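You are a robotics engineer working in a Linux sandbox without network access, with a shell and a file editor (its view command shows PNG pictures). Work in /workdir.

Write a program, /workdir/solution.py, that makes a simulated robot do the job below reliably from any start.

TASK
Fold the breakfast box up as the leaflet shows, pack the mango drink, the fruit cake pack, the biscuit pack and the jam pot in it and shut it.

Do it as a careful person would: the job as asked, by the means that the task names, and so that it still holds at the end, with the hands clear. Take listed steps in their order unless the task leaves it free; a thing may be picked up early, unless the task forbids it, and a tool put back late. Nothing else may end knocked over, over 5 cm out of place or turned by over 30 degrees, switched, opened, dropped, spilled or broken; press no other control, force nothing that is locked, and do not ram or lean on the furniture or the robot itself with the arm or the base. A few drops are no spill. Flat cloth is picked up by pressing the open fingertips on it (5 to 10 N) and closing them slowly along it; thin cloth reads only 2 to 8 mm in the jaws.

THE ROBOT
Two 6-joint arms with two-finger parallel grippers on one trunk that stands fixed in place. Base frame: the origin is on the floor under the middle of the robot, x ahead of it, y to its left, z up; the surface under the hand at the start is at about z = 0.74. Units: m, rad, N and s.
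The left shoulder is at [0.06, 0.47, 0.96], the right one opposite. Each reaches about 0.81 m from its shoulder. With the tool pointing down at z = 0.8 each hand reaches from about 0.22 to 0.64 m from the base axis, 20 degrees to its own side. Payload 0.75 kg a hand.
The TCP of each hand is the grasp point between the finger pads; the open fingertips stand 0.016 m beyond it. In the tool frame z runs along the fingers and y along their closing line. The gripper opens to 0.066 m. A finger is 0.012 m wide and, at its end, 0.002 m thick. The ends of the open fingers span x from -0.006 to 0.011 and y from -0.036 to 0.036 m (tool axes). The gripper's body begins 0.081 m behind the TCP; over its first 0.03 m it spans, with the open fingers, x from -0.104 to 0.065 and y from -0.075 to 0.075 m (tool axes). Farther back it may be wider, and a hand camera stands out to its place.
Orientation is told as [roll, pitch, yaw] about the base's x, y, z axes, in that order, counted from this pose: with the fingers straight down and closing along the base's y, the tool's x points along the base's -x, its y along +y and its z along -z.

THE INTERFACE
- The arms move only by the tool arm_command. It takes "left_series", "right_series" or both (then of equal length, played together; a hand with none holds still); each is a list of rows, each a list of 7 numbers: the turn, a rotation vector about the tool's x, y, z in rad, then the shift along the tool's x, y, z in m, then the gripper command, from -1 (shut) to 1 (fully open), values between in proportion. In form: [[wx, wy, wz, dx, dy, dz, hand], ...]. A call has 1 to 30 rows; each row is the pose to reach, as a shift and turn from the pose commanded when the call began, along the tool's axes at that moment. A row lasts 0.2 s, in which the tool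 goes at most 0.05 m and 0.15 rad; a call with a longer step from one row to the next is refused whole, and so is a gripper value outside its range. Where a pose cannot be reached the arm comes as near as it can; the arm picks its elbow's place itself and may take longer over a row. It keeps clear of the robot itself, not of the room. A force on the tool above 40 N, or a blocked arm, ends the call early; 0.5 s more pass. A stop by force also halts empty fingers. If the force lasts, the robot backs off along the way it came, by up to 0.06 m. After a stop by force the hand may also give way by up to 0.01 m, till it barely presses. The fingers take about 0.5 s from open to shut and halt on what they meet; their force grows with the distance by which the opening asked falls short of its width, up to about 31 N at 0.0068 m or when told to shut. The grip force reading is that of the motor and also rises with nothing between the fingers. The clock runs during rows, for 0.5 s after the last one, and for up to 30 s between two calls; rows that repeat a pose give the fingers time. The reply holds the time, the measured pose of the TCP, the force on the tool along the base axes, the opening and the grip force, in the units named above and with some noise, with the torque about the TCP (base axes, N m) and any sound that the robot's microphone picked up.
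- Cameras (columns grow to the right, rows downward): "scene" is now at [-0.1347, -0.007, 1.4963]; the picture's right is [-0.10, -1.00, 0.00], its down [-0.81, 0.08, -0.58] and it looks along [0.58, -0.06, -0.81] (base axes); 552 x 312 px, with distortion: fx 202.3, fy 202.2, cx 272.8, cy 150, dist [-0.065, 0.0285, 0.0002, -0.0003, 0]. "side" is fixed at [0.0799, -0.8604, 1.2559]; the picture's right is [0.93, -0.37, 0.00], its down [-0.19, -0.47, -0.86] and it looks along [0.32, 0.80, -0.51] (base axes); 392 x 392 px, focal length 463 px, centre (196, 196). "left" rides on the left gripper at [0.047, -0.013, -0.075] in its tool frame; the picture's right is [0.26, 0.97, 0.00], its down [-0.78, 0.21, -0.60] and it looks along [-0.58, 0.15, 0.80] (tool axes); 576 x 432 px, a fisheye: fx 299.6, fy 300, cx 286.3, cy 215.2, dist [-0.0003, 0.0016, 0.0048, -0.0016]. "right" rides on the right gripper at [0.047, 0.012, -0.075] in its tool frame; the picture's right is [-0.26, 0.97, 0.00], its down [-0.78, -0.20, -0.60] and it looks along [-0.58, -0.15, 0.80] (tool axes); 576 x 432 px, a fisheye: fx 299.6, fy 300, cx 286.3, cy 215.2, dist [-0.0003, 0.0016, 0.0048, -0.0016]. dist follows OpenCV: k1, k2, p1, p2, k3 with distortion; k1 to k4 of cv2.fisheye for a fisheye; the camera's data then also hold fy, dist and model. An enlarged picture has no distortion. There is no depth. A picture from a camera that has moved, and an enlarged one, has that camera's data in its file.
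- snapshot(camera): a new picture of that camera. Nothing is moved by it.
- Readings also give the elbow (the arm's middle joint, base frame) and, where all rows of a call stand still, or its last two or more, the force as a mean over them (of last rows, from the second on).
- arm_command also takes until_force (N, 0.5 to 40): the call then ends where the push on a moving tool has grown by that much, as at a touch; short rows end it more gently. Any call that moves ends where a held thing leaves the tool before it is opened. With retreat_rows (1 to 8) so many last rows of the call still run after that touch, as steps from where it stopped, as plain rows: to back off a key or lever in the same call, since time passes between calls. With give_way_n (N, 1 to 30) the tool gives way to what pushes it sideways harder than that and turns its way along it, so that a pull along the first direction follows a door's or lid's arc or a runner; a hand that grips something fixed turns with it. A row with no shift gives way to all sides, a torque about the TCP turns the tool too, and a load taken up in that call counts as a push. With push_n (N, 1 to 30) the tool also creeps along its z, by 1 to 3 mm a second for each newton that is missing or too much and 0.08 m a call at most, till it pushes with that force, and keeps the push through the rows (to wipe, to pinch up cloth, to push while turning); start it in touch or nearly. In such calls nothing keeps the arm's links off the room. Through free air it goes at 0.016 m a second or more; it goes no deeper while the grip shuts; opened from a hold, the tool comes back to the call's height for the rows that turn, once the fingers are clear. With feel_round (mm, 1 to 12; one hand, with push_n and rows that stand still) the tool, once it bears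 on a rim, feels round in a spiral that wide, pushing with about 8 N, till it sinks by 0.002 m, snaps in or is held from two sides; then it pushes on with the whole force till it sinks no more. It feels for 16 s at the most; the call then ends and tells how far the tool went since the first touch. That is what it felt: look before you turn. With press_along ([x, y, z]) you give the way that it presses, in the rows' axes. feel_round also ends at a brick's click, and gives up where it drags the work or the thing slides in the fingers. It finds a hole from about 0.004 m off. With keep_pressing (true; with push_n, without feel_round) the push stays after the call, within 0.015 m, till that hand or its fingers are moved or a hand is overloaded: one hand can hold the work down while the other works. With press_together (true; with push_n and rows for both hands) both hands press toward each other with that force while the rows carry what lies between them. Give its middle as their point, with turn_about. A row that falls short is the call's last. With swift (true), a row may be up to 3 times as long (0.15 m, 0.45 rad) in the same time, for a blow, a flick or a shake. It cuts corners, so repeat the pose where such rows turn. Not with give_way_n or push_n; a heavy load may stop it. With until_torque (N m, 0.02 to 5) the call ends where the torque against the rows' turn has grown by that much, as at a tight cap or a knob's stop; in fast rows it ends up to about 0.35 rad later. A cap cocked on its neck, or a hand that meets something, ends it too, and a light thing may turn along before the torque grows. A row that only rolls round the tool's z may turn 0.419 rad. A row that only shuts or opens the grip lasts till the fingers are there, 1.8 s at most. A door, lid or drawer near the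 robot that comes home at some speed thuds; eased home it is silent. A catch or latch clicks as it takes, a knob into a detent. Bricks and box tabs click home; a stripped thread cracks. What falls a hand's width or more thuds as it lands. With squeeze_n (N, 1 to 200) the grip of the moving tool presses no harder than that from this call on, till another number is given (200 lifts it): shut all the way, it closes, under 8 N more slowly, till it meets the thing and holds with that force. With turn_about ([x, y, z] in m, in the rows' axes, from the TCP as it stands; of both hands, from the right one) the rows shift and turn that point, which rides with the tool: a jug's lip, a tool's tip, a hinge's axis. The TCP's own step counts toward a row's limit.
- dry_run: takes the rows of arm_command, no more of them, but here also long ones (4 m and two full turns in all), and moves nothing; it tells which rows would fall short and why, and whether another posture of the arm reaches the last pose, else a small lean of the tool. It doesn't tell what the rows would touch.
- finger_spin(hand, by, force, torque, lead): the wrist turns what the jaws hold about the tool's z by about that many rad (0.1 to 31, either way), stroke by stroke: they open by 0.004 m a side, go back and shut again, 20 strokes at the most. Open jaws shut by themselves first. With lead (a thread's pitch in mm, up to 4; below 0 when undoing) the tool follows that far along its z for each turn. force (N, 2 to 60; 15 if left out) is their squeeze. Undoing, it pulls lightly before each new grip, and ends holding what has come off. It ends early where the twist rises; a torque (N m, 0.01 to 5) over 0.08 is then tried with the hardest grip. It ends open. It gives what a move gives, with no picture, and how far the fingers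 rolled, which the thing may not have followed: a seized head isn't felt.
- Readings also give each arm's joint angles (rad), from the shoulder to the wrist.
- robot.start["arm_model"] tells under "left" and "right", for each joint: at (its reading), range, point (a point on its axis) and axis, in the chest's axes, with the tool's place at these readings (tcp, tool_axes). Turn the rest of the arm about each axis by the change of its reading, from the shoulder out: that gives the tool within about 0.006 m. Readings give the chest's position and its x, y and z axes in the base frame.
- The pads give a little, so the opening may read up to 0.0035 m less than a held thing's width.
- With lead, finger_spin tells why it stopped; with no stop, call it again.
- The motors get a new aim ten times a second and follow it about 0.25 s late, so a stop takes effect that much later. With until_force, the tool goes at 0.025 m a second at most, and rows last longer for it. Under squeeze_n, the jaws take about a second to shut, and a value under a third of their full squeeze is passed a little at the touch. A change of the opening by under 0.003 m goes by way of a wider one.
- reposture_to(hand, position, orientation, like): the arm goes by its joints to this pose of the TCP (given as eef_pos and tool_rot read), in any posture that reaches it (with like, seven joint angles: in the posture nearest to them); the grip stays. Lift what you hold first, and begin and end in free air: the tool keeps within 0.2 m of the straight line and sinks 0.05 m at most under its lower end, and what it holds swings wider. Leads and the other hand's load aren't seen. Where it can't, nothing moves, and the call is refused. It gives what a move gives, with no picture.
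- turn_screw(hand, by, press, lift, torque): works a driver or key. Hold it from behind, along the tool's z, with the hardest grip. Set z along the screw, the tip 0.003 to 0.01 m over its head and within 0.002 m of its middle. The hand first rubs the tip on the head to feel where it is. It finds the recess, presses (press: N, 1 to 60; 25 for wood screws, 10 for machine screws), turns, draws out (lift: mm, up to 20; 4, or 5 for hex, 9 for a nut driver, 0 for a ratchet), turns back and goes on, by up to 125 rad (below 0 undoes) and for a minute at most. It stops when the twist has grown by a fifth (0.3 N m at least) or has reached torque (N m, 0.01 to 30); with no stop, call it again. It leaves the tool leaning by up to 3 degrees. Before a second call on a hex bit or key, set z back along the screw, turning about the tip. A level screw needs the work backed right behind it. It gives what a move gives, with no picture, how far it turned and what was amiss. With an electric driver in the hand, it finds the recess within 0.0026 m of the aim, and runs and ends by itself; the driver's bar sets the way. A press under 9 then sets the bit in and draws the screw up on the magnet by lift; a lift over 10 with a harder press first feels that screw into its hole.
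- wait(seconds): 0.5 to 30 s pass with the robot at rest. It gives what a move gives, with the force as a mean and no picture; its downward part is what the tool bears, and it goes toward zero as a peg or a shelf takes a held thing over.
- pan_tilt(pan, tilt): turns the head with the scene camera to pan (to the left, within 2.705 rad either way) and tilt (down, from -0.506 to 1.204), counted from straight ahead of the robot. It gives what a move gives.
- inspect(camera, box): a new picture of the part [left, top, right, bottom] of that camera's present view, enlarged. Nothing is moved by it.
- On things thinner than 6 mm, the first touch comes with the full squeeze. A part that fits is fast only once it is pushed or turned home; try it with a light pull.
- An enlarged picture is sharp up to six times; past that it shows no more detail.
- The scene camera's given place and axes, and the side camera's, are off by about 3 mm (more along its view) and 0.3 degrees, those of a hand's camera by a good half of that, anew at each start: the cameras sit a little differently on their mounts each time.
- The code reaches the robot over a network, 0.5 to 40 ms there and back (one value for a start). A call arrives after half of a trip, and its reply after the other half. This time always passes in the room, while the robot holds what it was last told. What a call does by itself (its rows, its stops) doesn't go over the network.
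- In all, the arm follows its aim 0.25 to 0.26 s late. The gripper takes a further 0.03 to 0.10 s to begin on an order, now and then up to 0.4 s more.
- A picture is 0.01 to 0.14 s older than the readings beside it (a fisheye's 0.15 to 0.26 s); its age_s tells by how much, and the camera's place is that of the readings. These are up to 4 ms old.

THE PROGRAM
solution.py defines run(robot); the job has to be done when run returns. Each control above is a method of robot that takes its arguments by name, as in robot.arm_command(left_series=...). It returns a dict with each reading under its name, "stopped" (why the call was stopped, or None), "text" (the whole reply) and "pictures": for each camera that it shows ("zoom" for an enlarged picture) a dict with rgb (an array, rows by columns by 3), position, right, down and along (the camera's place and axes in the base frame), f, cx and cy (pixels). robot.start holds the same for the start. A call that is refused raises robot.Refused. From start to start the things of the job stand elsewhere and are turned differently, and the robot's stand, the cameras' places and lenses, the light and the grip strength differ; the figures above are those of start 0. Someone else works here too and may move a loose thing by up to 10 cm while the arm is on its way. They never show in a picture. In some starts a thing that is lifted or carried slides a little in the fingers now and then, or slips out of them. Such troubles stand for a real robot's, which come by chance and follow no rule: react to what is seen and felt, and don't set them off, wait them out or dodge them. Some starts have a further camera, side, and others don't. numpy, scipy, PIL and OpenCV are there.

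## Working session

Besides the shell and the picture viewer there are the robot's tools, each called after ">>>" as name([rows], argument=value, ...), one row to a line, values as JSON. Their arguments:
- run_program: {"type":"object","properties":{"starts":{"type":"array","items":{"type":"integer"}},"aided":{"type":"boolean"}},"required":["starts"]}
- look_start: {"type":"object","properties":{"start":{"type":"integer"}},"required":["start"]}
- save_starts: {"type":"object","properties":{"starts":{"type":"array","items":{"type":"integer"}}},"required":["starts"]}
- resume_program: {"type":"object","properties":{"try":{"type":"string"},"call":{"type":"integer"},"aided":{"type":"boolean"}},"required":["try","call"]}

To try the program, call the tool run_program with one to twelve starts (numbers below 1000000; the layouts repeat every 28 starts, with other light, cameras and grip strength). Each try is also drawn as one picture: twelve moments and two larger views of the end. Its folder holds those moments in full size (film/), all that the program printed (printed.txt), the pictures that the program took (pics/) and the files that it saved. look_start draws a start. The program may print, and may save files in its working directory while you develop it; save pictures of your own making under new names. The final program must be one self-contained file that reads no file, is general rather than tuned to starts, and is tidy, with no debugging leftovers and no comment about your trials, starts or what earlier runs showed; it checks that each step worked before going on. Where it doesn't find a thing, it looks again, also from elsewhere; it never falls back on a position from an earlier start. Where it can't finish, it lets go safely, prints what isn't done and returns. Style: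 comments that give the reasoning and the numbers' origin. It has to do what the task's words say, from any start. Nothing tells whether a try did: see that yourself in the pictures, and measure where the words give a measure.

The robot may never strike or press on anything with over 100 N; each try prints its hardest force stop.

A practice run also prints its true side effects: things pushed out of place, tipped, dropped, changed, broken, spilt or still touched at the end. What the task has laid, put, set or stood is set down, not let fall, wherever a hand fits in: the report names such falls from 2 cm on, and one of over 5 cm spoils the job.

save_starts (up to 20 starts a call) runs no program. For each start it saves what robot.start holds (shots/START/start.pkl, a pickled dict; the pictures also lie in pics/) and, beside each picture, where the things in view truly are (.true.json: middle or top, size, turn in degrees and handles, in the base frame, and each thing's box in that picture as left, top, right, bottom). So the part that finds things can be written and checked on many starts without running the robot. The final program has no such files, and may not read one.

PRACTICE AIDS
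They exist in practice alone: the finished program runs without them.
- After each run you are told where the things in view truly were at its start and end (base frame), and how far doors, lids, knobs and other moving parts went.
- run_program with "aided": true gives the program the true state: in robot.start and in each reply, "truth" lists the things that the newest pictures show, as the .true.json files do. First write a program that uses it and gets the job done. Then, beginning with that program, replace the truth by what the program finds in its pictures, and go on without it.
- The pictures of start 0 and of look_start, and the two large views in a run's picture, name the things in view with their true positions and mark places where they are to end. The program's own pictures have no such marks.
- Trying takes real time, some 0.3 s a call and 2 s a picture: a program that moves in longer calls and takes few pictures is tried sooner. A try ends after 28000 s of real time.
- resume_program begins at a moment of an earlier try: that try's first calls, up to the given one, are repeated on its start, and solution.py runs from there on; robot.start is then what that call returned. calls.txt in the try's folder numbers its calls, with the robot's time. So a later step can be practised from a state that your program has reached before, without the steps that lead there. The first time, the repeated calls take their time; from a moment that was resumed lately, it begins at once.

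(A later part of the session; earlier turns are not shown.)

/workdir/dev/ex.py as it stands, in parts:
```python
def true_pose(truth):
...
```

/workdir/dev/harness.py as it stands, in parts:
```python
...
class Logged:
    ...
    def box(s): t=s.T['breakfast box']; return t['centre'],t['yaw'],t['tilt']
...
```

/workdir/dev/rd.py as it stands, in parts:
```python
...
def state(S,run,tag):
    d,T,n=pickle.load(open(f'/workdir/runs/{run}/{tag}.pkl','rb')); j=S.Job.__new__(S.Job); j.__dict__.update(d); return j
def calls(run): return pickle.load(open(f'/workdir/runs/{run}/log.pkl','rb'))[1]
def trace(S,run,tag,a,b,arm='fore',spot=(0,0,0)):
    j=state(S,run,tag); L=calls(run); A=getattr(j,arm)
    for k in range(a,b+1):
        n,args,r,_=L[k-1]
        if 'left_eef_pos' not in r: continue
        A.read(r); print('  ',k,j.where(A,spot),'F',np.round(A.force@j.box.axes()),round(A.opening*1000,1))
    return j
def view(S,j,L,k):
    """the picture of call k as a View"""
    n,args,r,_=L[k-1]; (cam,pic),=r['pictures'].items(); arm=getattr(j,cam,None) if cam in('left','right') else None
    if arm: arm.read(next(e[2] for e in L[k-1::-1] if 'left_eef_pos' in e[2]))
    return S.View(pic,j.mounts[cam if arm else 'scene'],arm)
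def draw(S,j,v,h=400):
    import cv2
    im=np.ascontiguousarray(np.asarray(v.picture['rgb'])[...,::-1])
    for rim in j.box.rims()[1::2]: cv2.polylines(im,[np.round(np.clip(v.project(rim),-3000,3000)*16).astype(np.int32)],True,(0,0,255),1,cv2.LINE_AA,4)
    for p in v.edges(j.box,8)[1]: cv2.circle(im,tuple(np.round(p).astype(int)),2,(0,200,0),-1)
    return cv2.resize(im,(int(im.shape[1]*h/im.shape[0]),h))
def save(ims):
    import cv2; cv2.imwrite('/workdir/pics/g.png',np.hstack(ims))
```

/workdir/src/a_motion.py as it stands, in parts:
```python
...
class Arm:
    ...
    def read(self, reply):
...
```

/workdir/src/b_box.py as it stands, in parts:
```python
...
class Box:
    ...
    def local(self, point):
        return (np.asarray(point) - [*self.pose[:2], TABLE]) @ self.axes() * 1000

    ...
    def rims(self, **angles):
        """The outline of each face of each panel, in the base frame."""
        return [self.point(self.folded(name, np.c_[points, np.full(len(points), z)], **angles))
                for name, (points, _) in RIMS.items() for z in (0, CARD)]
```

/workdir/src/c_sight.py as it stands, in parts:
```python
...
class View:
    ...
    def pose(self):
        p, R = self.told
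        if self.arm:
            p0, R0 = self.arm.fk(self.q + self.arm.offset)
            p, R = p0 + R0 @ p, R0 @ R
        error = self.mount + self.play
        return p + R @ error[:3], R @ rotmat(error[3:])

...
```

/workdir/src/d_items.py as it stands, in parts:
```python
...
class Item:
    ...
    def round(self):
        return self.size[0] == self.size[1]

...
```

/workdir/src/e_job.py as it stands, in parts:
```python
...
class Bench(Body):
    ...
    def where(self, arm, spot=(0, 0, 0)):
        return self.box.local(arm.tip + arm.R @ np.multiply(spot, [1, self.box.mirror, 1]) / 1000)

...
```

View /workdir/runs/053_start6/film.png

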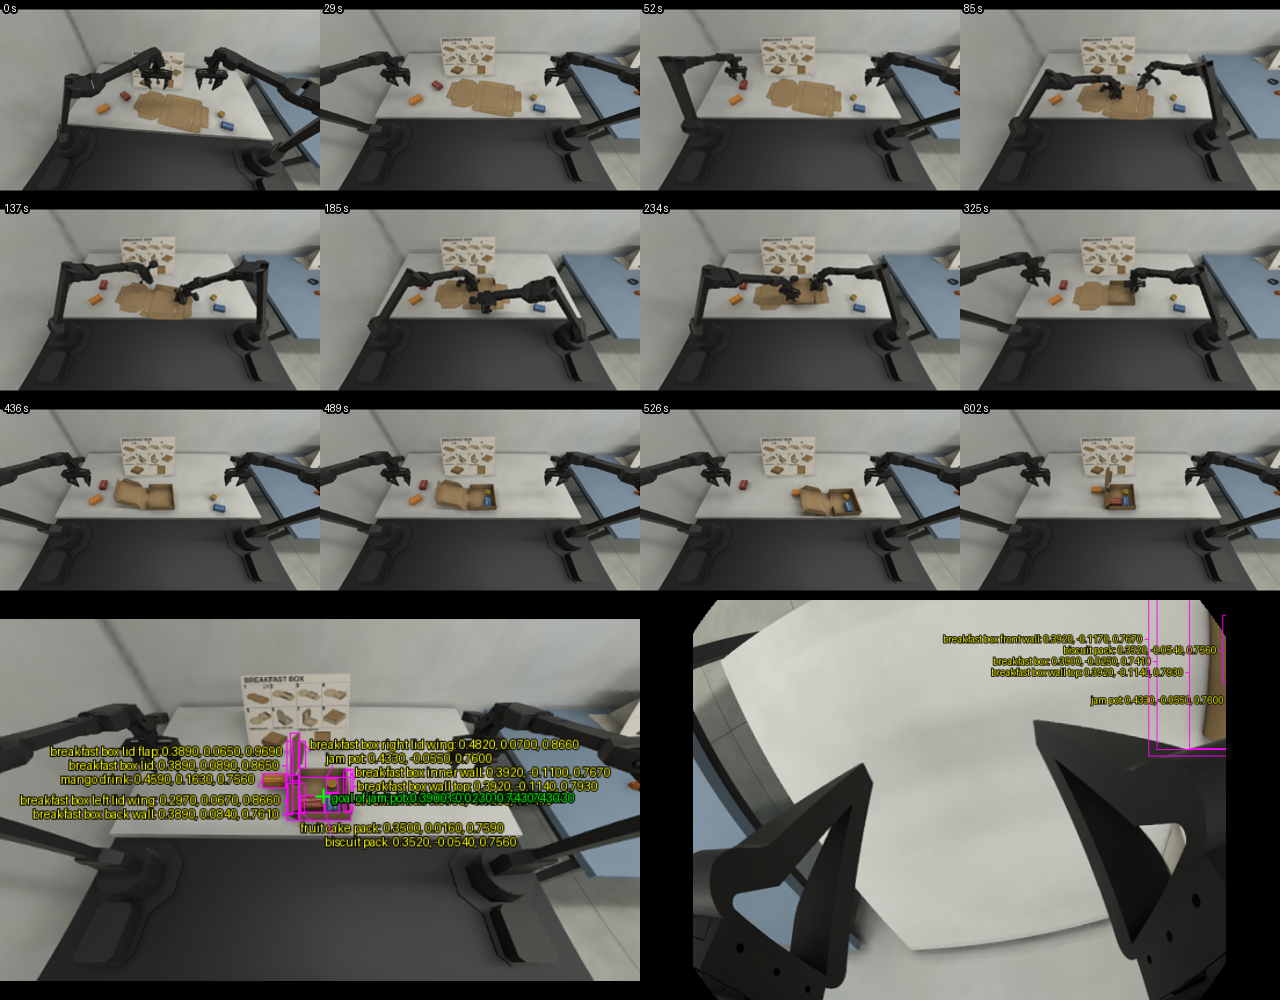

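```bash
cd /workdir && cat > /tmp/a.py <<'E'
import sys; sys.path.insert(0,'dev'); from rd import *
run='053_start6'; S=mod(run); L=calls(run)
j=trace(S,run,'283',283,289,'rear')
print(j.box.angles, j.box.pose*1000)
for k in range(283,290):
    n,a,r,_=L[k-1]
    T={t['name']:t for t in r.get('truth',[])}
    print(k,n,len(a.get('left_series',[])),[(nm[:9],np.round(np.array(T[nm]['centre'])*1000),T[nm].get('tilt')) for nm in ('breakfast box','mango drink') if nm in T], list(r['pictures']))
j=state(S,run,'283'); A=j.left
for k in (284,285,286):
    A.read(L[k-2][2]); rows=np.array(L[k-1][1]['left_series'])
    print(k,[tuple(np.round(j.box.local(A.p+A.R@r[3:6])-[0,0,16]).astype(int).tolist()) for r in rows])
print(j.box.local(np.concatenate(j.box.rims())).max(0))
E
python3 /tmp/a.py; ls runs/053_start6/pics | tail -30 | tr '\n' ' '
```

```text
   283 [ -2.5 487.3   5.7] F [-4. -1. 10.] 45.8
   284 [ -1.3 487.   26.9] F [ 1.  1. -6.] 45.8
   285 [-16.6 296.3 160.3] F [ 6.  5. -2.] 46.5
   286 [-36.8  69.7  76.3] F [ 8. 11. -1.] 46.5
   287 [-40.7  36.2  74.9] F [ 9. 13. -1.] 46.2
   288 [-43.3  30.2  23.1] F [ 3.  5. 14.] 45.8
   289 [-39.1  34.2   6. ] F [-3. -4.  2.] 56.7
{'base': 0.0, 'front': 90, 'top': 82, 'inner': 98, 'back': np.float64(24.08125051315713), 'lid': 0.0, 'flap': 60, 'near side': 89, 'near back ear': 86, 'near front ear': 90, 'near wing': 88, 'far side': 89, 'far back ear': 86, 'far front ear': 90, 'far wing': 88} [ 392.2  -33.  6324. ]
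283 arm_command 6 [('breakfast', array([389., -28., 741.]), 0), ('mango dri', array([367., 458., 756.]), 0)] []
284 arm_command 2 [('breakfast', array([389., -28., 741.]), 0), ('mango dri', array([366., 458., 778.]), 0)] []
285 arm_command 20 [('breakfast', array([389., -29., 741.]), 0), ('mango dri', array([394., 271., 888.]), 8)] []
286 arm_command 20 [('breakfast', array([ 351., -277.,  741.]), 0), ('mango dri', array([423.,  39., 805.]), 9)] []
287 arm_command 3 [('breakfast', array([ 348., -298.,  741.]), 0), ('mango dri', array([428.,   7., 804.]), 5)] []
288 arm_command 6 [('breakfast', array([ 346., -321.,  741.]), 0), ('mango dri', array([432.,   1., 756.]), 0)] []
289 arm_command 3 [('breakfast', array([ 346., -321.,  741.]), 0), ('mango dri', array([432.,   1., 756.]), 0)] []
284 [(-9, 485, 29), (-12, 485, 41)]
285 [(3, 474, 17), (2, 463, 17), (2, 452, 17), (1, 441, 17), (0, 430, 17), (0, 419, 17), (-1, 408, 17), (-2, 396, 17), (-3, 385, 17), (-3, 374, 17), (-8, 368, 56), (-8, 364, 83), (-8, 360, 110), (-8, 356, 137), (-7, 352, 163), (-7, 341, 151), (-8, 330, 151), (-8, 319, 151), (-9, 308, 151), (-10, 296, 151)]
286 [(-20, 286, 160), (-21, 275, 160), (-22, 263, 160), (-23, 252, 160), (-23, 241, 160), (-26, 228, 150), (-26, 217, 140), (-27, 205, 136), (-28, 194, 132), (-29, 183, 128), (-29, 171, 123), (-30, 160, 119), (-31, 148, 115), (-31, 137, 107), (-32, 126, 99), (-33, 114, 90), (-34, 103, 80), (-33, 93, 80), (-33, 82, 80), (-34, 70, 81)]
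[ 98.9 301.8 133.3]
319_left.json 319_left.png 330_left.json 330_left.png 331_zoom.json 331_zoom.png 336_scene.json 336_scene.png 337_zoom.json 337_zoom.png 339_zoom.json 339_zoom.png 340_right.json 340_right.png 345_zoom.json 345_zoom.png 347_scene.json 347_scene.png 348_zoom.json 348_zoom.png 350_left.json 350_left.png 359_left.json 359_left.png 362_zoom.json 362_zoom.png 377_zoom.json 377_zoom.png 378_zoom.json 378_zoom.png 
```

```bash
cd /workdir && for d in runs/053* runs/052_start4 runs/052_start22; do echo == $d; grep -E "^\(\(62|^flap in|^entered|^left|^down" $d/dev.txt | sed 's/  */ /g' | sed -E 's/front=[0-9.?]+ //; s/inner=[0-9.?]+//; s/(side|ear|wing)[A-Z]+=[-0-9.?]+ //g' | cut -c1-170; done
```

```text
== runs/053_start0
((62, 72), 3) 340 598.5 r [ 1.2 67.1 48.7] F [3. 3. 4.] 66.0 top=81.5  back=90.5 lid=71.8 flap=58.3 err[ 2. -2.6 0.3]
flap in 342 602.5 l [ 0.5 -78.1 80.4] F [ 5. -9. 2.] 0.0 top=81.5  back=87.4 lid=76.7 flap=103.5 err[ 2. -2.3 0.3]
entered 343 604.0 l [ 0.7 -81.5 57.2] F [-2. -3. 3.] 0.0 top=81.5  back=87.0 lid=86.4 flap=97.7 err[ 2. -1.9 0.3]
left 344 605.3 l [ 1.7 -101.8 110.1] F [ 1. -1. -3.] 0.0 top=81.5  back=87.3 lid=88.4 flap=90.2 err[ 2. -1.3 0.3]
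down 345 608.5 l [ 3.1 -64.8 49.7] F [-2. 1. 4.] 0.0 top=81.5  back=87.7 lid=93.8 flap=86.0 err[ 2. -1.6 0.3]
== runs/053_start12
((62, 72), 4) 362 643.6 r [ 1.9 67.5 53.8] F [ 7. 8. 10.] 66.1 top=78.8  back=91.4 lid=64.5 flap=58.2 err[ 2.2 -3.8 0.3]
flap in 364 647.7 l [ 1.7 -75.7 82.5] F [ 4. -7. 2.] 0.0 top=78.8  back=91.3 lid=67.4 flap=110.9 err[ 1.9 -3.8 0.3]
entered 365 649.3 l [ 1.2 -79.1 59.1] F [ 0. -1. 2.] 0.0 top=78.8  back=91.6 lid=73.8 flap=109.4 err[ 1.9 -3.8 0.3]
left 366 650.6 l [ 2. -103.3 107.9] F [-1. -0. -4.] 0.0 top=78.8  back=91.5 lid=75.9 flap=97.7 err[ 1.9 -3.8 0.2]
down 367 653.8 l [ 2.9 -62.6 55.3] F [ 4. -5. 11.] 0.0 top=78.8  back=90.8 lid=88.4 flap=91.8 err[ 1.6 -3.8 0.4]
== runs/053_start15
((62, 72), 2) 320 569.4 r [ 2. 66.5 50. ] F [3. 3. 4.] 65.9 top=79.6  back=90.5 lid=71.0 flap=57.8 err[-1.4 -5. 0.1]
flap in 322 573.5 l [ 0.5 -77.1 81.8] F [ 5. -8. 2.] 0.0 top=79.6  back=89.5 lid=73.3 flap=108.6 err[-1.4 -5. 0.1]
entered 323 575.0 l [ 0.8 -81.9 57.3] F [-1. -4. 1.] 0.0 top=79.6  back=87.2 lid=86.9 flap=98.0 err[-1.4 -5. 0.1]
left 324 576.4 l [ 1.9 -104.2 109.4] F [ 1. 1. -4.] 0.0 top=79.6  back=87.3 lid=88.1 flap=90.3 err[-1.4 -5. 0.1]
down 325 579.5 l [ 2.9 -63.9 49.8] F [-2. 1. 6.] 0.0 top=79.6  back=88.3 lid=93.3 flap=86.6 err[-1.4 -5. 0.1]
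== runs/053_start2
((62, 72), 3) 356 630.0 l [ 1.7 66.1 48.9] F [3. 4. 5.] 66.1 top=80.4  back=90.5 lid=72.4 flap=58.9 err[ 9.2 -0.2 -0.1]
flap in 358 634.3 r [ 0.7 -78.7 81.5] F [ 6. -8. 3.] 0.0 top=80.4  back=87.6 lid=77.1 flap=101.0 err[ 9.2 -0.2 -0.1]
entered 359 635.9 r [ 0.6 -81.2 59. ] F [-2. -3. 1.] 0.0 top=80.4  back=86.9 lid=86.1 flap=91.1 err[ 9.2 -2.2 -0.1]
left 360 637.2 r [ 1.9 -103. 111.6] F [-0. 0. -4.] 0.0 top=80.4  back=87.2 lid=88.4 flap=90.1 err[ 9.2 -1.8 -0.1]
down 361 640.4 r [ 3.3 -65.6 48.9] F [-0. -1. 4.] 0.0 top=80.4  back=87.7 lid=94.0 flap=85.8 err[ 9.2 -1.8 -0.1]
== runs/053_start21
((62, 72), 3) 349 611.4 r [ 2.6 67.4 49.8] F [4. 4. 6.] 65.9 top=77.6  back=85.6 lid=75.4 flap=57.0 err[-2. -7.7 -0.6]
flap in 351 615.5 l [ 1. -78.1 80.6] F [ 5. -9. 2.] 0.0 top=77.6  back=85.7 lid=76.0 flap=99.7 err[-2. -7.7 -0.6]
entered 352 617.0 l [ 0.2 -80.3 58.3] F [-2. -2. 3.] 0.0 top=77.6  back=87.0 lid=87.1 flap=90.7 err[-1.3 -3.7 -0.6]
left 353 618.4 l [ 2.4 -103.2 111.8] F [ 1. 0. -4.] 0.0 top=77.6  back=87.1 lid=87.7 flap=90.4 err[-1.7 -3.7 -0.9]
down 354 621.5 l [ 3.4 -66.1 47.2] F [-2. 1. 4.] 0.0 top=77.6  back=87.7 lid=94.5 flap=85.3 err[-1.7 -3.7 -0.9]
== runs/053_start27
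((62, 72), 3) 319 569.1 l [ 1.7 67.7 50.1] F [5. 3. 5.] 65.9 top=78.0  back=90.5 lid=69.8 flap=57.8 err[1. 4.3 0.1]
flap in 321 573.2 r [ 2.2 -77.5 81.3] F [ 4. -9. 2.] 0.0 top=78.0  back=90.1 lid=71.6 flap=110.9 err[1. 4.3 0.1]
entered 322 574.8 r [ 2. -80.4 58. ] F [-1. -1. 2.] 0.0 top=78.0  back=89.0 lid=80.9 flap=107.8 err[1. 4.3 0.1]
left 323 576.1 r [ 2.5 -104. 109.3] F [ 0. 0. -4.] 0.0 top=78.0  back=88.8 lid=84.1 flap=93.3 err[1. 4. 0.1]
down 324 579.2 r [ 3.7 -64.2 50. ] F [-1. -0. 4.] 0.0 top=78.0  back=88.8 lid=92.7 flap=87.3 err[1. 4. 0.1]
== runs/053_start6
((62, 72), 4) 328 583.3 l [ 2.4 67.7 48.8] F [4. 5. 5.] 66.1 top=80.7  back=90.5 lid=72.9 flap=58.0 err[ 3.2 -0.8 -0. ]
flap in 330 587.3 r [ -0.9 -80.2 82.2] F [ 6. -15. 6.] 0.0 top=80.8  back=86.2 lid=79.4 flap=83.1 err[ 1.9 -2.5 -0.7]
entered 331 588.9 r [ -6.6 -83.8 70.2] F [ -1. -14. 16.] 0.0 top=89.4  back=89.1 lid=76.4 flap=89.6 err[ 0.9 -3.1 -0.7]
left 332 590.2 r [ 0.5 -103.5 110.9] F [ 1. -1. -4.] 0.0 top=89.4  back=90.2 lid=85.1 flap=48.8 err[ 0.9 -2.8 -0.7]
down 333 593.4 r [ 3.5 -63.2 56.7] F [ 1. -3. 15.] 0.0 top=89.4  back=88.9 lid=90.1 err[ 0.9 -2.8 -0.7]
== runs/053_start9
((62, 72), 4) 339 590.0 r [ 2.1 68.3 49. ] F [4. 4. 5.] 65.9 top=78.4  back=90.5 lid=69.6 flap=58.1 err[-3.5 -1.2 0. ]
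flap in 341 594.1 l [ 1. -76.9 80.8] F [ 5. -8. 2.] 0.0 top=78.4  back=90.2 lid=71.1 flap=110.0 err[-3.5 -1.2 0. ]
entered 342 595.6 l [ 2.1 -80.4 57.4] F [-1. -2. 2.] 0.0 top=78.4  back=89.0 lid=82.0 flap=106.4 err[-3.5 -1.2 0. ]
left 343 596.9 l [ 1.1 -103.1 106.3] F [ 1. -1. -3.] 0.0 top=78.4  back=88.9 lid=84.3 flap=93.4 err[-3.5 -1.5 0. ]
down 344 600.1 l [ 3.3 -64.5 49.5] F [-1. 2. 5.] 0.0 top=78.4  back=89.1 lid=92.4 flap=87.7 err[-3.5 -1.5 0. ]
== runs/052_start4
flap in 325 565.5 l [ 1.4 -78.2 80.5] F [ 6. -10. 2.] 0.0 top=79.1  back=90.4 lid=72.9 flap=108.3 err[-1.9 -2.1 -3. ]
entered 326 567.0 l [ 1.6 -81.1 57.1] F [-2. -3. 1.] 0.0 top=79.1  back=90.5 lid=80.9 flap=108.0 err[-2.2 -2.1 -2.8]
left 327 568.4 l [ 2.8 -103.9 110.2] F [ 1. -0. -4.] 0.0 top=79.1  back=90.1 lid=84.8 flap=94.0 err[-2.2 -2.1 -2.8]
down 328 571.6 l [ 4. -64.9 49.8] F [-1. 0. 7.] 0.0 top=79.1  back=90.4 lid=91.2 flap=89.1 err[-2.2 -2.1 -2.8]
== runs/052_start22
flap in 348 623.7 l [ 0.9 -76.5 82.7] F [ 4. -9. 2.] 0.0 top=78.7  back=90.3 lid=71.1 flap=110.8 err[-5. -7.6 -1.2]
entered 349 625.2 l [ 2.1 -80.7 56.4] F [-1. -2. 1.] 0.0 top=78.7  back=89.7 lid=81.3 flap=107.0 err[-5. -7.6 -1.2]
left 350 626.6 l [ 0.7 -103.1 110.5] F [-1. 1. -4.] 0.0 top=78.7  back=89.6 lid=83.9 flap=94.1 err[-5. -7.6 -1.2]
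down 351 629.8 l [ 3.2 -64.6 49.6] F [-2. -1. 7.] 0.0 top=78.8  back=89.7 lid=91.8 flap=88.3 err[-5. -7.6 -1.2]
```

```bash
cd /workdir && sed 's/  */ /g' runs/053_start12/dev.txt | sed -n '/MARK fold_side7/,/MARK roll_front/p' | grep -v -E "missing|located|!!" | cut -c1-200
```

```text
MARK fold_side7 111 164.7 sideL=74.9 err[ 2.1 -0.2 0.2]
far front ear 118 180.3 l [-82.9 -55.4 36.2] F [ 1. -2. 0.] 0.0 sideL=65.9 earFL=148.1 err[1.5 0.3 0.2]
 doubt ({'far front ear': 0}, 110, 7562)
far back ear 129 203.0 r [-94.4 54.6 40.2] F [ 1. -0. 1.] 0.0 sideL=61.8 earBL=156.3 earFL=85.7 err[ 1.2 1. -0.2]
 doubt ({'far back ear': 0}, 0, 8479)
straight 133 208.4 r [-108.7 78.1 43.6] F [-16. -5. -1.] 0.0 sideL=83.2 earBL=91.0 earFL=87.5 err[5.3 1.7 1.9]
MARK fold_ears8 134 210.0 sideL=59.5 earBL=91.0 earFL=85.7 err[5.3 1.7 1.9]
felt 157 248.8 l [147. -63.6 -0.2] F [14. -7. 8.] 66.1 sideL=59.9 earBL=90.5 earFL=85.2 err[ 0.2 -1. 0. ]
hooked 159 253.2 l [147.4 -63.1 3. ] F [ 5. 7. -2.] 66.1 sideR=4.7 sideL=59.9 earBL=90.5 earFL=85.2 err[-0. -0.8 0.2]
arc 160 254.9 l [144.8 -63.3 16.1] F [10. -1. -8.] 66.1 sideR=19.3 sideL=59.9 earBL=90.5 earFL=85.2 err[-0.2 -0.6 0.3]
up 161 257.1 l [114.4 -61. 28.7] F [ 6. 3. -3.] 66.1 sideR=52.7 sideL=59.9 earBL=90.5 earFL=85.2 err[-6.2 2.6 3.3]
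over 166 265.5 l [ 71.6 -63. 28.5] F [ 7. -2. 4.] 66.1 sideR=135.5 sideL=59.9 earBR=-2.2 earBL=90.5 earFR=-2.2 earFL=85.2 err[ 1.6 -0.2 0.1]
 doubt ({'near side': 0}, 0, 9327)
MARK fold_side9 168 267.4 sideR=78.0 sideL=59.9 earBR=-1.2 earBL=90.5 earFR=-1.2 earFL=85.2 err[ 1.6 -0.2 0.1]
near front ear 174 280.8 l [ 81.2 -55. 37.2] F [ 2. -3. 0.] 0.0 sideR=69.5 sideL=59.9 earBR=-1.2 earBL=90.5 earFR=147.1 earFL=85.2 err[ 1.5 -0.5 0.1]
 doubt ({'near front ear': 0}, 184, 2967)
near back ear 185 303.7 r [88.3 55.5 38.5] F [2. 3. 1.] 0.0 sideR=63.7 sideL=60.0 earBR=152.8 earBL=90.4 earFR=84.2 earFL=85.1 err[1. 0.3 0.1]
 doubt ({'near back ear': 0}, 0, 2204)
straight 189 309.1 r [105.4 77. 40.4] F [8. 8. 2.] 0.0 sideR=92.0 sideL=60.0 earBR=89.8 earBL=90.4? earFR=84.2 earFL=85.1 err[0.7 0.7 0.2]
MARK fold_ears10 190 310.5 sideR=78.4 sideL=60.0 earBR=89.8 earBL=90.4 earFR=84.2 earFL=85.1 err[0.7 0.7 0.2]
braced 195 321.7 r [-85.4 47.6 12.3] F [-12. -9. 14.] 44.8 sideR=78.2? sideL=56.6 earBR=89.5 earBL=86.4 earFR=84.2? earFL=85.0 err[27.5 4.8 0.3]
felt 201 327.0 l [ 2.6 -196.9 -0.5] F [ 4. -9. 8.] 66.1 sideR=78.2? sideL=56.8 earBR=89.5 earBL=86.4 earFR=84.1 earFL=85.0 err[ 2.4 -0.2 0.1]
hooked 203 331.5 l [ 2.1 -196.8 3.3] F [-5. -4. -4.] 66.1 front=2.4 sideR=78.2? sideL=56.6 earBR=89.5 earBL=86.4 earFR=84.1 earFL=85.0 err[3.2 0.6 0.1]
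arc 204 334.9 l [ 2.1 -182.3 45.9] F [ 2. -6. -3.] 66.1 front=15.8 top=12.9 inner=11.7 sideR=78.2? sideL=56.7 earBR=89.5 earBL=86.4 earFR=84.1 earFL=85.0 err[3.4 1.1 0.1]
up 205 337.8 l [ 2.8 -120.7 81.6] F [ 4. -6. -2.] 66.1 front=62.3 top=7.5 inner=6.4 sideR=77.9 sideL=56.5 earBR=89.5 earBL=86.4 earFR=84.1 earFL=85.0 err[ 6.3 3.8 -1.7]
has front 209 342.9 l [ -1.2 -100.9 51.8] F [-7. 4. -1.] 2.3 front=73.0 top=2.0 inner=1.1 sideR=77.1 sideL=58.4 earBR=89.5 earBL=86.4 earFR=84.8 earFL=85.0 err[ 6.3 3.8 -1.7] tilt 2
bent 211 348.8 l [ 1.7 -136.9 18.5] F [ 8. -5. 8.] 2.7 front=18.8 top=82.4 inner=8.9 sideR=77.1 sideL=56.4 earBR=89.5 earBL=86.4 earFR=84.4 earFL=85.0 err[ 7.9 1.6 -0.9]
back 212 351.4 l [ 0.4 -102.6 47.4] F [ 3. -7. 2.] 16.7 front=64.3 top=35.7 inner=-1.0 sideR=77.1 sideL=56.4 earBR=89.5 earBL=86.4 earFR=84.4 earFL=85.0 err[ 8.1 1.6 -1.1]
MARK fold_front11 213 353.4 front=36.7 top=39.0 sideR=77.1? sideL=56.4 earBR=89.5 earBL=86.4 earFR=84.4 earFL=85.0 err[ 8.2 1.6 -1.1]
backed 216 359.4 l [ 1.3 -88.6 42. ] F [ 8. -9. 5.] 42.6 front=93.7 top=50.5 inner=2.7 sideR=77.7 sideL=56.5 earBR=89.5 earBL=86.4 earFR=108.7 earFL=117.4 err[ 2. -0.4 0.1]
(95, 6) 217 361.1 l [ 0.6 -67.2 47.3] F [ 12. -18. 20.] 50.2 front=94.5 top=61.2 inner=14.5 sideR=80.3 sideL=56.7 earBR=89.5 earBL=86.4 earFR=119.5 earFL=135.5 err[ 1.6 1.6 -0.3]
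(72, 0) 218 362.7 l [ 2.9 -67.5 53.8] F [-7. 2. -4.] 49.0 front=93.2 top=61.6 inner=4.6 sideR=80.7 sideL=56.6 earBR=89.5 earBL=86.4 earFR=113.5 earFL=126.0 err[ 1.4 1.6 -0.5]
88 219 365.1 l [ 2.8 -47.6 56.4] F [ 12. -17. 27.] 44.8 front=92.6 top=64.1 inner=20.9 sideR=83.8 sideL=56.9 earBR=89.5 earBL=86.4 earFR=113.5 earFL=142.7 err[ 1.4 2.2 -0.6]
89 220 366.8 l [ 2.6 -46.6 55.5] F [-4. 0. 10.] 49.0 front=91.9 top=69.2 inner=17.7 sideR=85.1 sideL=60.2 earBR=89.5 earBL=86.4 earFR=113.9 earFL=145.6 err[ 1.4 2.2 -0.6]
93 221 368.6 l [ 2.7 -46. 53.1] F [ 0. -5. 15.] 48.3 front=91.3 top=73.6 inner=17.2 sideR=86.9 sideL=64.6 earBR=89.5 earBL=86.4 earFR=113.0 earFL=151.9 err[ 1.6 2.2 -0.8]
99 222 370.4 l [ 2.8 -45.8 49. ] F [ 3. -5. 16.] 47.1 front=91.3 top=76.9 inner=19.8 sideR=89.6 sideL=67.7 earBR=89.5 earBL=86.4 earFR=113.1 earFL=158.7 err[ 1.6 2.2 -0.8]
102 223 372.1 l [ 2.9 -46.2 46.7] F [ 6. -6. 18.] 45.6 front=91.3 top=77.0 inner=23.5 sideR=91.0 sideL=67.7 earBR=89.5 earBL=86.4 earFR=112.9 earFL=159.6 err[ 1.6 2.2 -0.8]
105 224 373.9 l [ 2.8 -46.5 45.2] F [ 6. -6. 17.] 44.5 front=91.3 top=75.9 inner=27.5 sideR=91.6 sideL=67.6 earBR=89.5 earBL=86.4 earFR=112.1 earFL=160.2 err[ 1.6 2.2 -0.8]
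106 225 375.6 l [ 2.9 -47. 44.4] F [ 7. -9. 17.] 43.3 front=91.2 top=74.7 inner=30.4 sideR=91.6 sideL=67.6 earBR=89.5 earBL=86.4 earFR=110.8 earFL=160.4 err[ 1.6 2.4 -0.6]
107 226 377.4 l [ 2.9 -47.2 43.7] F [ 6. -9. 18.] 42.9 front=91.2 top=74.0 inner=32.6 sideR=91.6 sideL=67.6 earBR=89.5 earBL=86.4 earFR=109.5 earFL=160.7 err[ 1.6 2.4 -0.6]
109 227 379.7 l [ 3. -47.7 42.1] F [ 5. -10. 20.] 42.2 front=91.1 top=72.4 inner=37.0 sideR=91.6 sideL=67.6 earBR=89.5 earBL=86.4 earFR=107.6 earFL=161.0 err[ 1.6 2.6 -0.6]
113 228 381.5 l [ 3. -48.6 40.3] F [ 8. -10. 19.] 40.7 front=91.0 top=69.4 inner=44.7 sideR=91.6 sideL=67.6 earBR=89.4 earBL=86.4 earFR=105.5 earFL=161.8 err[ 1.6 2.8 -0.8]
rolled 230 384.8 l [ 2.2 -62. 16.8] F [ 9. -14. 2.] 25.8 front=90.5 top=96.9 inner=60.2 sideR=90.0 sideL=67.5 earBR=89.4 earBL=86.4 earFR=90.3 earFL=165.3 err[ 0.4 4.4 -1.1] tilt 1
pinched 231 386.7 l [ -0. -84. 19.] F [-2. 3. -5.] 9.1 front=90.5 top=69.6 inner=110.5 sideR=88.2 sideL=65.4 earBR=89.4 earBL=86.4 earFR=89.9 earFL=128.9 err[-1.4 3.4 -0.3]
seated 235 396.6 l [ 1.8 -90.1 18.5] F [ 1. 1. 25.] 8.4 front=90.0 top=74.6 inner=105.7 sideR=88.5 sideL=74.3 earBR=89.4? earBL=86.4? earFR=89.6 earFL=132.8 err[ 2. -3.4 0.7]
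seated 237 400.9 l [ -2.5 -87.5 23.7] F [ 1. -2. 30.] 8.4 front=89.7 top=80.3 inner=100.2 sideR=88.7 sideL=73.7 earBR=89.4? earBL=86.4? earFR=89.6 earFL=132.6 err[ 0.6 -0.9 0.5]
MARK roll_front12 238 402.9 front=89.6 top=80.3 inner=100.1 back=-1? sideR=88.7 sideL=73.7 earBR=89.4? earBL=86.4? earFR=89.6 earFL=132.8 err[ 0.9 -2.2 0.5]
```

```bash
cd /workdir && for d in runs/053*; do echo == $d; grep -E "^straight|MARK fold_ears|^braced|^backed" $d/dev.txt | sed 's/  */ /g' | cut -c1-190; done
```

```text
== runs/053_start0
straight 117 174.8 r [-106.6 75.5 43.8] F [-13. -5. -0.] 0.0 sideL=92.0 earBL=89.0 earFL=87.2 err[2.2 1.2 0.4]
MARK fold_ears8 118 176.3 sideL=63.8 earBL=89.0 earFL=85.2 err[2.2 1.2 0.4]
straight 173 273.1 r [104.6 77.3 39.1] F [8. 7. 2.] 0.0 sideR=92.0 sideL=63.8 earBR=88.2 earBL=88.3? earFR=85.1 earFL=84.6 err[-1.4 0.6 0.3]
MARK fold_ears10 174 274.4 sideR=78.4 sideL=63.8 earBR=88.2 earBL=88.3? earFR=85.1 earFL=84.6 err[-1.4 0.6 0.3]
braced 179 285.5 r [-79.9 44.2 12. ] F [-10. -7. 16.] 42.0 sideR=78.1 sideL=89.5 earBR=88.0 earBL=88.3 earFR=85.1? earFL=84.5 err[9.7 4.2 0.2]
backed 200 322.7 l [ 3. -91.7 42. ] F [ 10. -13. 6.] 42.3 front=90.7 top=54.5 inner=2.3 sideR=77.7 sideL=89.3 earBR=88.0 earBL=88.3 earFR=103.2 earFL=94.9 err[2.1 0.5 0.2]
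== runs/053_start12
straight 133 208.4 r [-108.7 78.1 43.6] F [-16. -5. -1.] 0.0 sideL=83.2 earBL=91.0 earFL=87.5 err[5.3 1.7 1.9]
MARK fold_ears8 134 210.0 sideL=59.5 earBL=91.0 earFL=85.7 err[5.3 1.7 1.9]
straight 189 309.1 r [105.4 77. 40.4] F [8. 8. 2.] 0.0 sideR=92.0 sideL=60.0 earBR=89.8 earBL=90.4? earFR=84.2 earFL=85.1 err[0.7 0.7 0.2]
MARK fold_ears10 190 310.5 sideR=78.4 sideL=60.0 earBR=89.8 earBL=90.4 earFR=84.2 earFL=85.1 err[0.7 0.7 0.2]
braced 195 321.7 r [-85.4 47.6 12.3] F [-12. -9. 14.] 44.8 sideR=78.2? sideL=56.6 earBR=89.5 earBL=86.4 earFR=84.2? earFL=85.0 err[27.5 4.8 0.3]
backed 216 359.4 l [ 1.3 -88.6 42. ] F [ 8. -9. 5.] 42.6 front=93.7 top=50.5 inner=2.7 sideR=77.7 sideL=56.5 earBR=89.5 earBL=86.4 earFR=108.7 earFL=117.4 err[ 2. -0.4 0.1]
== runs/053_start15
straight 95 140.0 r [-106.9 76.4 43. ] F [-14. -4. -1.] 0.0 sideL=92.0 earBL=89.9 earFL=89.3 err[0.4 0.6 1.3]
MARK fold_ears8 96 141.5 sideL=66.0 earBL=89.9 earFL=85.1 err[0.4 0.8 1.2]
straight 151 239.1 r [102.6 74.2 42.8] F [6. 7. 4.] 0.0 sideR=91.4 sideL=66.0 earBR=90.7 earBL=89.3? earFR=85.2 earFL=84.5 err[-3.9 -0.9 0.3]
MARK fold_ears10 152 240.4 sideR=77.6 sideL=66.0 earBR=90.7 earBL=89.3 earFR=85.2 earFL=84.5 err[-3.9 -0.9 0.3]
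braced 157 251.4 r [-80.2 44.7 12.6] F [-9. -7. 17.] 42.7 sideR=77.3 sideL=92.0 earBR=90.5 earBL=89.3 earFR=85.2? earFL=84.4 err[ 5.5 2.2 -0.4]
backed 178 288.1 l [ 1.6 -91.2 42.7] F [ 11. -13. 7.] 42.4 front=90.5 top=54.9 inner=2.1 sideR=77.1 sideL=91.9 earBR=90.5 earBL=89.3 earFR=103.7 earFL=90.8 err[-1.6 -2.1 -0.3]
== runs/053_start2
straight 100 151.6 l [-107.2 78.1 42.8] F [-14. -5. -0.] 0.0 sideR=86.2 earBR=92.2 earFR=86.0 err[13.3 -6. -2.1]
MARK fold_ears8 101 153.1 sideR=64.1 earBR=92.2 earFR=84.1 err[13.3 -6. -2.1]
straight 188 304.7 l [104.8 74.5 40.2] F [9. 9. 3.] 0.0 sideR=64.1 sideL=92.0 earBR=91.6? earBL=89.2 earFR=83.4 earFL=85.8 err[ 7.8 -3. 0.1]
MARK fold_ears10 189 306.0 sideR=64.1 sideL=78.4 earBR=91.6? earBL=89.2 earFR=83.4 earFL=85.8 err[ 7.8 -3. 0.1]
braced 194 317.5 l [-80.5 43.7 13.2] F [-9. -6. 16.] 42.3 sideR=92.0 sideL=78.2 earBR=91.5 earBL=89.1 earFR=83.3 earFL=85.8? err[15.5 -7.5 0.2]
backed 215 354.8 r [ 1. -90.6 42.9] F [ 6. -10. 5.] 42.3 front=90.5 top=53.6 inner=2.0 sideR=91.9 sideL=78.1 earBR=91.5 earBL=89.1 earFR=90.1 earFL=102.0 err[ 9.4 -3.8 0. ]
== runs/053_start21
straight 132 198.6 r [-107.6 78.2 42.6] F [-14. -6. -0.] 0.0 sideL=83.5 earBL=89.1 earFL=85.7 err[ 4.8 -2. 2.7]
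MARK fold_ears8 133 200.2 sideL=74.4 earBL=89.1 earFL=84.5 err[ 4.6 -2. 2.8]
straight 188 297.8 r [104.9 76.6 39. ] F [7. 7. 2.] 0.0 sideR=92.0 sideL=74.3 earBR=86.9 earBL=88.6? earFR=85.1 earFL=83.9 err[-3.8 -2.3 -0.2]
MARK fold_ears10 189 299.1 sideR=77.6 sideL=74.3 earBR=86.9 earBL=88.6? earFR=85.1 earFL=83.9 err[-3.8 -2.3 -0.2]
braced 194 310.4 r [-79.4 43.9 12.5] F [-11. -10. 16.] 46.0 sideR=77.4 sideL=92.0 earBR=86.8 earBL=88.6 earFR=85.0? earFL=83.9 err[ 3.8 1.4 -0.6]
backed 215 347.7 l [ 2. -90.6 42.4] F [ 6. -8. 4.] 42.1 front=90.0 top=53.8 inner=2.4 sideR=77.0 sideL=92.0 earBR=86.7 earBL=88.6 earFR=102.4 earFL=89.6 err[-0.9 -2.9 -0.8]
== runs/053_start27
straight 96 147.3 l [-108.9 78.7 42.5] F [-15. -6. -0.] 0.0 sideR=83.5 earBR=90.4 earFR=85.8 err[ 4.9 -1.9 -2.2]
MARK fold_ears8 97 148.8 sideR=76.7 earBR=90.4 earFR=84.5 err[ 4.9 -1.9 -2.2]
straight 152 246.7 l [105.3 75.4 38.5] F [ 7. 10. 3.] 0.0 sideR=76.7 sideL=92.0 earBR=90.0? earBL=90.0 earFR=84.0 earFL=85.2 err[-1.8 -0.4 0.1]
MARK fold_ears10 153 248.0 sideR=76.7 sideL=76.6 earBR=90.0 earBL=90.0 earFR=84.0 earFL=85.2 err[-1.8 -0.4 0.1]
braced 158 259.7 l [-79.4 43.1 13.4] F [-11. -9. 16.] 46.5 sideR=92.0 sideL=76.4 earBR=90.0 earBL=89.9 earFR=84.0 earFL=85.1? err[ 4.6 -3.3 0.5]
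backed 179 296.3 r [ 2.6 -91.8 43.3] F [ 6. -10. 5.] 42.6 front=90.1 top=54.7 inner=2.6 sideR=92.0 sideL=76.4 earBR=89.9 earBL=89.9 earFR=89.7 earFL=103.7 err[0.6 0.7 0.4]
== runs/053_start6
straight 92 140.5 l [-107.2 76.9 43.9] F [-12. -5. 1.] 0.0 sideR=89.7 earBR=91.5 earFR=89.3 err[ 5.3 -6.3 -1.8]
MARK fold_ears8 93 142.0 sideR=63.3 earBR=91.5 earFR=85.0 err[ 5.3 -6.3 -1.8]
straight 148 239.4 l [107.4 75.6 37.6] F [10. 9. 2.] 0.0 sideR=63.4 sideL=92.0 earBR=90.9? earBL=90.8 earFR=84.3 earFL=84.1 err[ 2.2 -5.2 -0.2]
MARK fold_ears10 149 240.7 sideR=63.4 sideL=78.0 earBR=90.9? earBL=90.8 earFR=84.3 earFL=84.1 err[ 2. -5.2 -0.1]
braced 154 251.7 l [-81.5 44.1 14.3] F [-14. -11. 14.] 41.6 sideR=89.7 sideL=77.7 earBR=87.9 earBL=90.7 earFR=84.3 earFL=84.1? err[11.1 -7.8 -0.4]
backed 175 289.5 r [ 1.8 -90.8 42.7] F [ 8. -11. 5.] 42.0 front=90.6 top=55.0 inner=1.9 sideR=89.2 sideL=76.9 earBR=87.9 earBL=90.7 earFR=91.6 earFL=104.0 err[ 3.6 -4.7 -0.3]
== runs/053_start9
straight 104 155.0 r [-106.8 76.7 42.5] F [-11. -4. 0.] 0.0 sideL=88.4 earBL=88.5 earFL=89.5 err[-1.6 2.9 2.2]
MARK fold_ears8 105 156.6 sideL=64.2 earBL=88.5 earFL=85.4 err[-1.6 2.9 2.2]
straight 160 254.3 r [103.7 77. 40.7] F [5. 8. 4.] 0.0 sideR=90.2 sideL=64.2 earBR=89.3 earBL=88.0? earFR=86.5 earFL=84.7 err[-7.8 2.6 0.5]
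MARK fold_ears10 161 255.7 sideR=77.5 sideL=64.2 earBR=89.3 earBL=88.0? earFR=86.5 earFL=84.7 err[-7.8 2.6 0.5]
braced 166 266.7 r [-79.1 44.6 11.8] F [-12. -10. 15.] 42.6 sideR=77.2 sideL=92.0 earBR=89.2 earBL=87.9 earFR=86.5? earFL=84.7 err[ 3.3 7.6 -0. ]
backed 187 303.3 l [ 2.4 -91.4 42.6] F [ 11. -13. 8.] 41.9 front=90.6 top=54.0 inner=2.5 sideR=77.5 sideL=91.9 earBR=89.2 earBL=87.9 earFR=102.9 earFL=91.6 err[-3.4 2.5 0. ]
```

```bash
cd /workdir && cat > /tmp/a.py <<'E'
import sys; sys.path.insert(0,'dev'); from rd import *
run='053_start12'; S=mod(run); L=calls(run)
print([(k,L[k-1][0][:4]) for k in list(range(128,138))+list(range(188,199))])
j=state(S,run,'195'); a=draw(S,j,view(S,j,L,192)); print(j.box.angles)
j=state(S,run,'133'); b=draw(S,j,view(S,j,L,131))
save([a,b])
E
python3 /tmp/a.py
```

```text
[(128, 'arm_'), (129, 'arm_'), (130, 'arm_'), (131, 'insp'), (132, 'snap'), (133, 'arm_'), (134, 'arm_'), (135, 'arm_'), (136, 'arm_'), (137, 'arm_'), (188, 'snap'), (189, 'arm_'), (190, 'arm_'), (191, 'arm_'), (192, 'insp'), (193, 'arm_'), (194, 'arm_'), (195, 'arm_'), (196, 'insp'), (197, 'arm_'), (198, 'insp')]
{'base': 0.0, 'front': 0.0, 'top': 0.0, 'inner': 0.0, 'back': 0.0, 'lid': 0.0, 'flap': 0.0, 'near side': np.float64(77.36394162483845), 'near back ear': 86, 'near front ear': 86, 'near wing': 0.0, 'far side': 90, 'far back ear': 86, 'far front ear': 86, 'far wing': 0.0}
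```

View /workdir/pics/g.png

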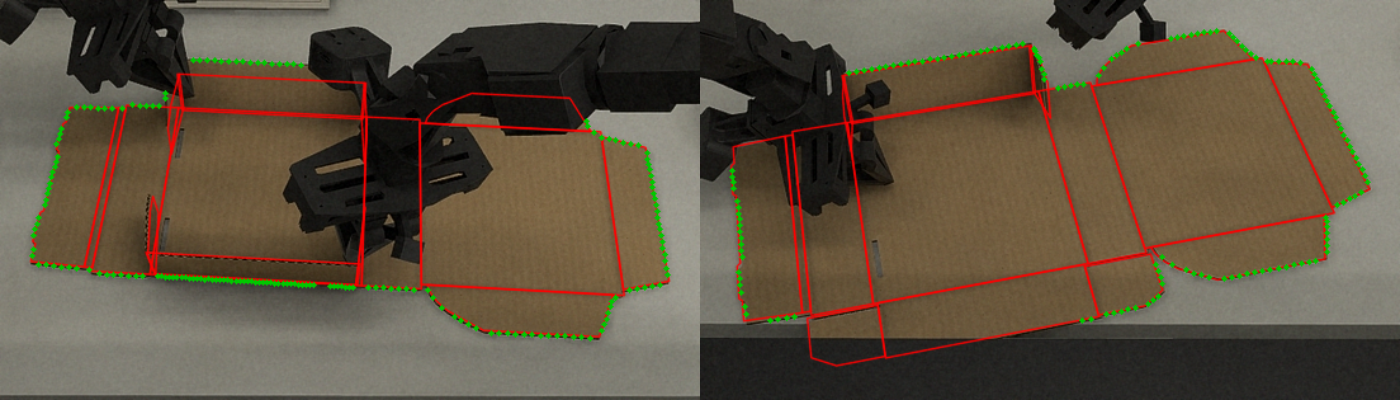

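```bash
cd /workdir && sed 's/  */ /g' runs/053_start9/dev.txt | sed -n '1,/MARK set_aside6/p' | cut -c1-170; echo;  sed 's/  */ /g' runs/053_start21/dev.txt | grep -B8 -A8 "Trying" | sed -E 's/front=[0-9.?]+ top=[0-9.?]+ inner=[0-9.?]+//; s/(side|ear)[A-Z]+=[-0-9.?]+ //g'| cut -c1-170
```

```text
 calibrated (1250, 0.17)
MARK calibrate1 23 22.4 err[-3.9 2.8 -0.1]
 see jam p 1.7 [ 550. -315. 248.] err [-6. 5.] 55 tilt 0
 see biscu 2.8 [ 416. -427. 264.] err [-5. 5.] -1 tilt 0
 see mango 3.0 [323. 350. 244.] err [-4. -0.] 0 tilt 0
 see fruit 2.1 [482. 461. -2.] err [-5. 0.] 0 tilt 0
 located (153, 0.011)
MARK take_stock2 30 29.2 err[-3.6 3. -0.1]
 plan (17.2, 'right', (66.0, 330, 0, 0), (180, 0))
 see jam p 1.3 [ 553. -316. 308.] err [-3. 4.] -66 tilt 0
gripped 34 38.6 r [-299.9 241. 2.2] F [-2. -2. 10.] 40.6 err[-3.7 2.9 -0.1]
put 37 42.2 r [-348.4 343.8 6.5] F [-1. -0. 2.] 40.6 err[-3.7 2.9 -0.1]
 see jam p 1.1 [ 561. -433. 68.] err [-3. 4.] -87 tilt 0
MARK set_aside3 40 44.8 err[-3.7 2.9 -0.1]
MARK set_aside4 40 44.8 err[-3.7 2.9 -0.1]
MARK set_aside5 40 44.8 err[-3.7 2.9 -0.1]
MARK set_aside6 40 44.8 err[-3.7 2.9 -0.1]

 see biscu 2.8 [ 240. -395. 83.] err [-8. 1.] -1 tilt 0
 !! 36 {'right hand out of reach, approached as far as the arm can': "row 5 (row 5: the arm would meet the robot's body; short by 0.005 m and 0.0 rad)"}
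gripped 37 45.8 r [-87.7 476.7 12.2] F [-2. -2. 5.] 44.5 err[-1. -2.2 -0.5]
put 40 52.2 r [-279.5 528.6 9.2] F [0. 1. 9.] 44.9 err[-0.8 -1.9 -0.6]
 see biscu 1.8 [ 393. -523. 180.] err [-9. -5.] -1 tilt 0
MARK set_aside4 43 55.1 err[-0.8 -1.9 -0.6]
 plan (16.8, 'left', (66.0, 180, 0, 0), (180, 0))
 see mango 7.1 [542. 293. 23.] err [ 4. -2.] -7 tilt 0
Trying again: the mango drink is not where it was.
 see jam p 1.6 [ 433. -405. 7.] err [-7. 1.] 58 tilt 0
 see biscu 2.7 [ 395. -517. 181.] err [-7. 1.] 0 tilt 0
 see mango 2.8 [538. 290. 210.] err [ 0. -5.] 0 tilt 0
 see fruit 2.8 [259. 443. 106.] err [ 2. -4.] 1 tilt 0
 plan (16.8, 'left', (66.0, 180, 0, 0), (180, 0))
 see mango 6.9 [541. 293. 23.] err [ 3. -2.] -7 tilt 0
gripped 64 86.9 l [ -71.3 -273.8 4. ] F [-4. -1. 6.] 46.8 err[ 0.3 -1.4 -0.9]
put 68 94.8 l [ -20.4 -334.8 4.5] F [-2. 1. 2.] 46.8 err[ 0.3 -1.4 -0.9]
```

```bash
cd /workdir && sed 's/  */ /g' runs/053_start9/dev.txt | grep -B7 -A7 "Trying" | sed -E 's/front=[0-9.?]+ top=[0-9.?]+ inner=[0-9.?]+//; s/(side|ear)[A-Z]+=[-0-9.?]+ //g'| cut -c1-170
```

```text
MARK set_aside4 40 44.8 err[-3.7 2.9 -0.1]
MARK set_aside5 40 44.8 err[-3.7 2.9 -0.1]
MARK set_aside6 40 44.8 err[-3.7 2.9 -0.1]
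 missing [17. 47. 31.]
 located (130, 0.009)
 missing [ 9. 27. 22.]
 !! 47 row 7 (right hand): the force on the tool passed its limit at 40 N (the readings are from after the stop) 
Trying again: stopped in row 7 (right hand): the force on the tool passed its limit at 40 N (the readings are from after the stop).
 missing [-8. 14. 16.]
 located (156, 0.009)
 missing [-7. 0. 6.]
 located (167, 0.009)
 missing [-4. -2. -0.]
 located (210, 0.009)
felt 71 93.0 l [-145.5 -65.7 -0.3] F [-15. 7. -2.] 65.9 err[-2.4 1.6 -0.2]
--
 see jam p 2.3 [432. -37. 68.] err [-5. 5.] -79 tilt 0
 lies [59. 38. 81.]
MARK stow19 274 480.0  back=25.0 flap=58.6? wingR=90.2? wingL=89.8 err[-3.3 2.5 -0.1]
 located (208, 0.016)
 see biscu 2.8 [ 417. -427. 264.] err [-4. 5.] -1 tilt 0
 plan (9.6, 'right', (66.0, 180, -10, 0), (180, -10))
 see biscu 9.5 [ 428. -427. 90.] err [7. 5.] 5 tilt 0
Trying again: the biscuit pack is not where it was.
 located (213, 0.019)
 see biscu 2.8 [ 416. -427. 264.] err [-5. 5.] -1 tilt 0
 plan (9.6, 'right', (66.0, 180, 10, 0), (0, 10))
 see biscu 6.5 [ 424. -427. 87.] err [3. 5.] 2 tilt 0
gripped 295 512.9 r [-30.2 450.9 4.1] F [0. 0. 5.] 45.0  back=25.0 flap=58.6 wingR=90.2 wingL=89.8 err[-3.2 2.7 -0.3]
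put 299 521.5 r [39.5 51.3 8. ] F [-1. -1. 2.] 44.8  back=25.0 flap=58.6? wingR=90.2? wingL=89.8? err[-3.3 2.6 -0.1]
 see biscu 2.6 [353. -29. -0.] err [-7. 2.] 2 tilt 0
```

```bash
cd /workdir && cat > /tmp/a.py <<'E'
import sys; sys.path.insert(0,'dev'); from rd import *
import cv2
ims=[]
def show(run,tag,item,cam,lo,hi):
    S=mod(run); L=calls(run); j=state(S,run,tag)
    k=next(k for k in range(lo,hi) if L[k-1][0]=='snapshot' and cam in L[k-1][2]['pictures'])
    v=view(S,j,L,k); it=j.items[item]
    im=np.ascontiguousarray(np.asarray(v.picture['rgb'])[...,::-1])
    m=(it.colour(v.red,v.yellow)&(v.rgb.max(0)>.2)).astype(np.uint8)
    cv2.drawContours(im,cv2.findContours(m,cv2.RETR_LIST,cv2.CHAIN_APPROX_NONE)[0],-1,(0,255,0),1)
    ims.append(im)
show('053_start9','stow19',1,'right',275,290); show('053_start21','set_aside4',2,'left',44,60)
save(ims)
run='053_start9'; S=mod(run); L=calls(run)
j=state(S,run,'set_aside6')
for k in range(41,49):
    n,a,r,_=L[k-1]
    if n!='arm_command': print(k,n); continue
    for A in j.arms: A.read(r)
    j.box.pose[:]=S.true_pose(r['truth']); T={t['name']:t for t in r['truth']}
    print(k,len(a['left_series']),[(np.round(A.tip*1000),np.round(j.where(A)),A.force) for A in j.arms[1:]],j.box.pose*[1000,1000,57.3],T['breakfast box']['tilt'])
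E
python3 /tmp/a.py
```

```text
41 20 [(array([ 328., -171.,  743.]), array([-36., 182.,   3.]), array([ 3.3,  0.4, 16.9]))] [360.9  11.6 158.9] 0
42 5 [(array([ 371., -151.,  743.]), array([-41., 178.,   3.]), array([-13. ,  -7.2,  17.1]))] [369.   31.6 168. ] 0
43 2 [(array([ 374., -154.,  751.]), array([-43., 182.,  11.]), array([ 0.9,  0.1, -5.3]))] [368.7  32.8 168.3] 0
44 snapshot
45 inspect
46 8 [(array([ 334., -205.,  743.]), array([-14., 240.,   3.]), array([ 3.1,  3.7, 16.2]))] [368.7  32.9 168.3] 0
47 8 [(array([ 365., -196.,  744.]), array([-15., 239.,   4.]), array([ 3. ,  1.8, -0.2]))] [372.7  43.9 174.8] 0
48 6 [(array([ 359., -202.,  781.]), array([-15., 247.,  41.]), array([ 4.9,  3.6, -3.2]))] [369.9  44.7 173.9] 0
```

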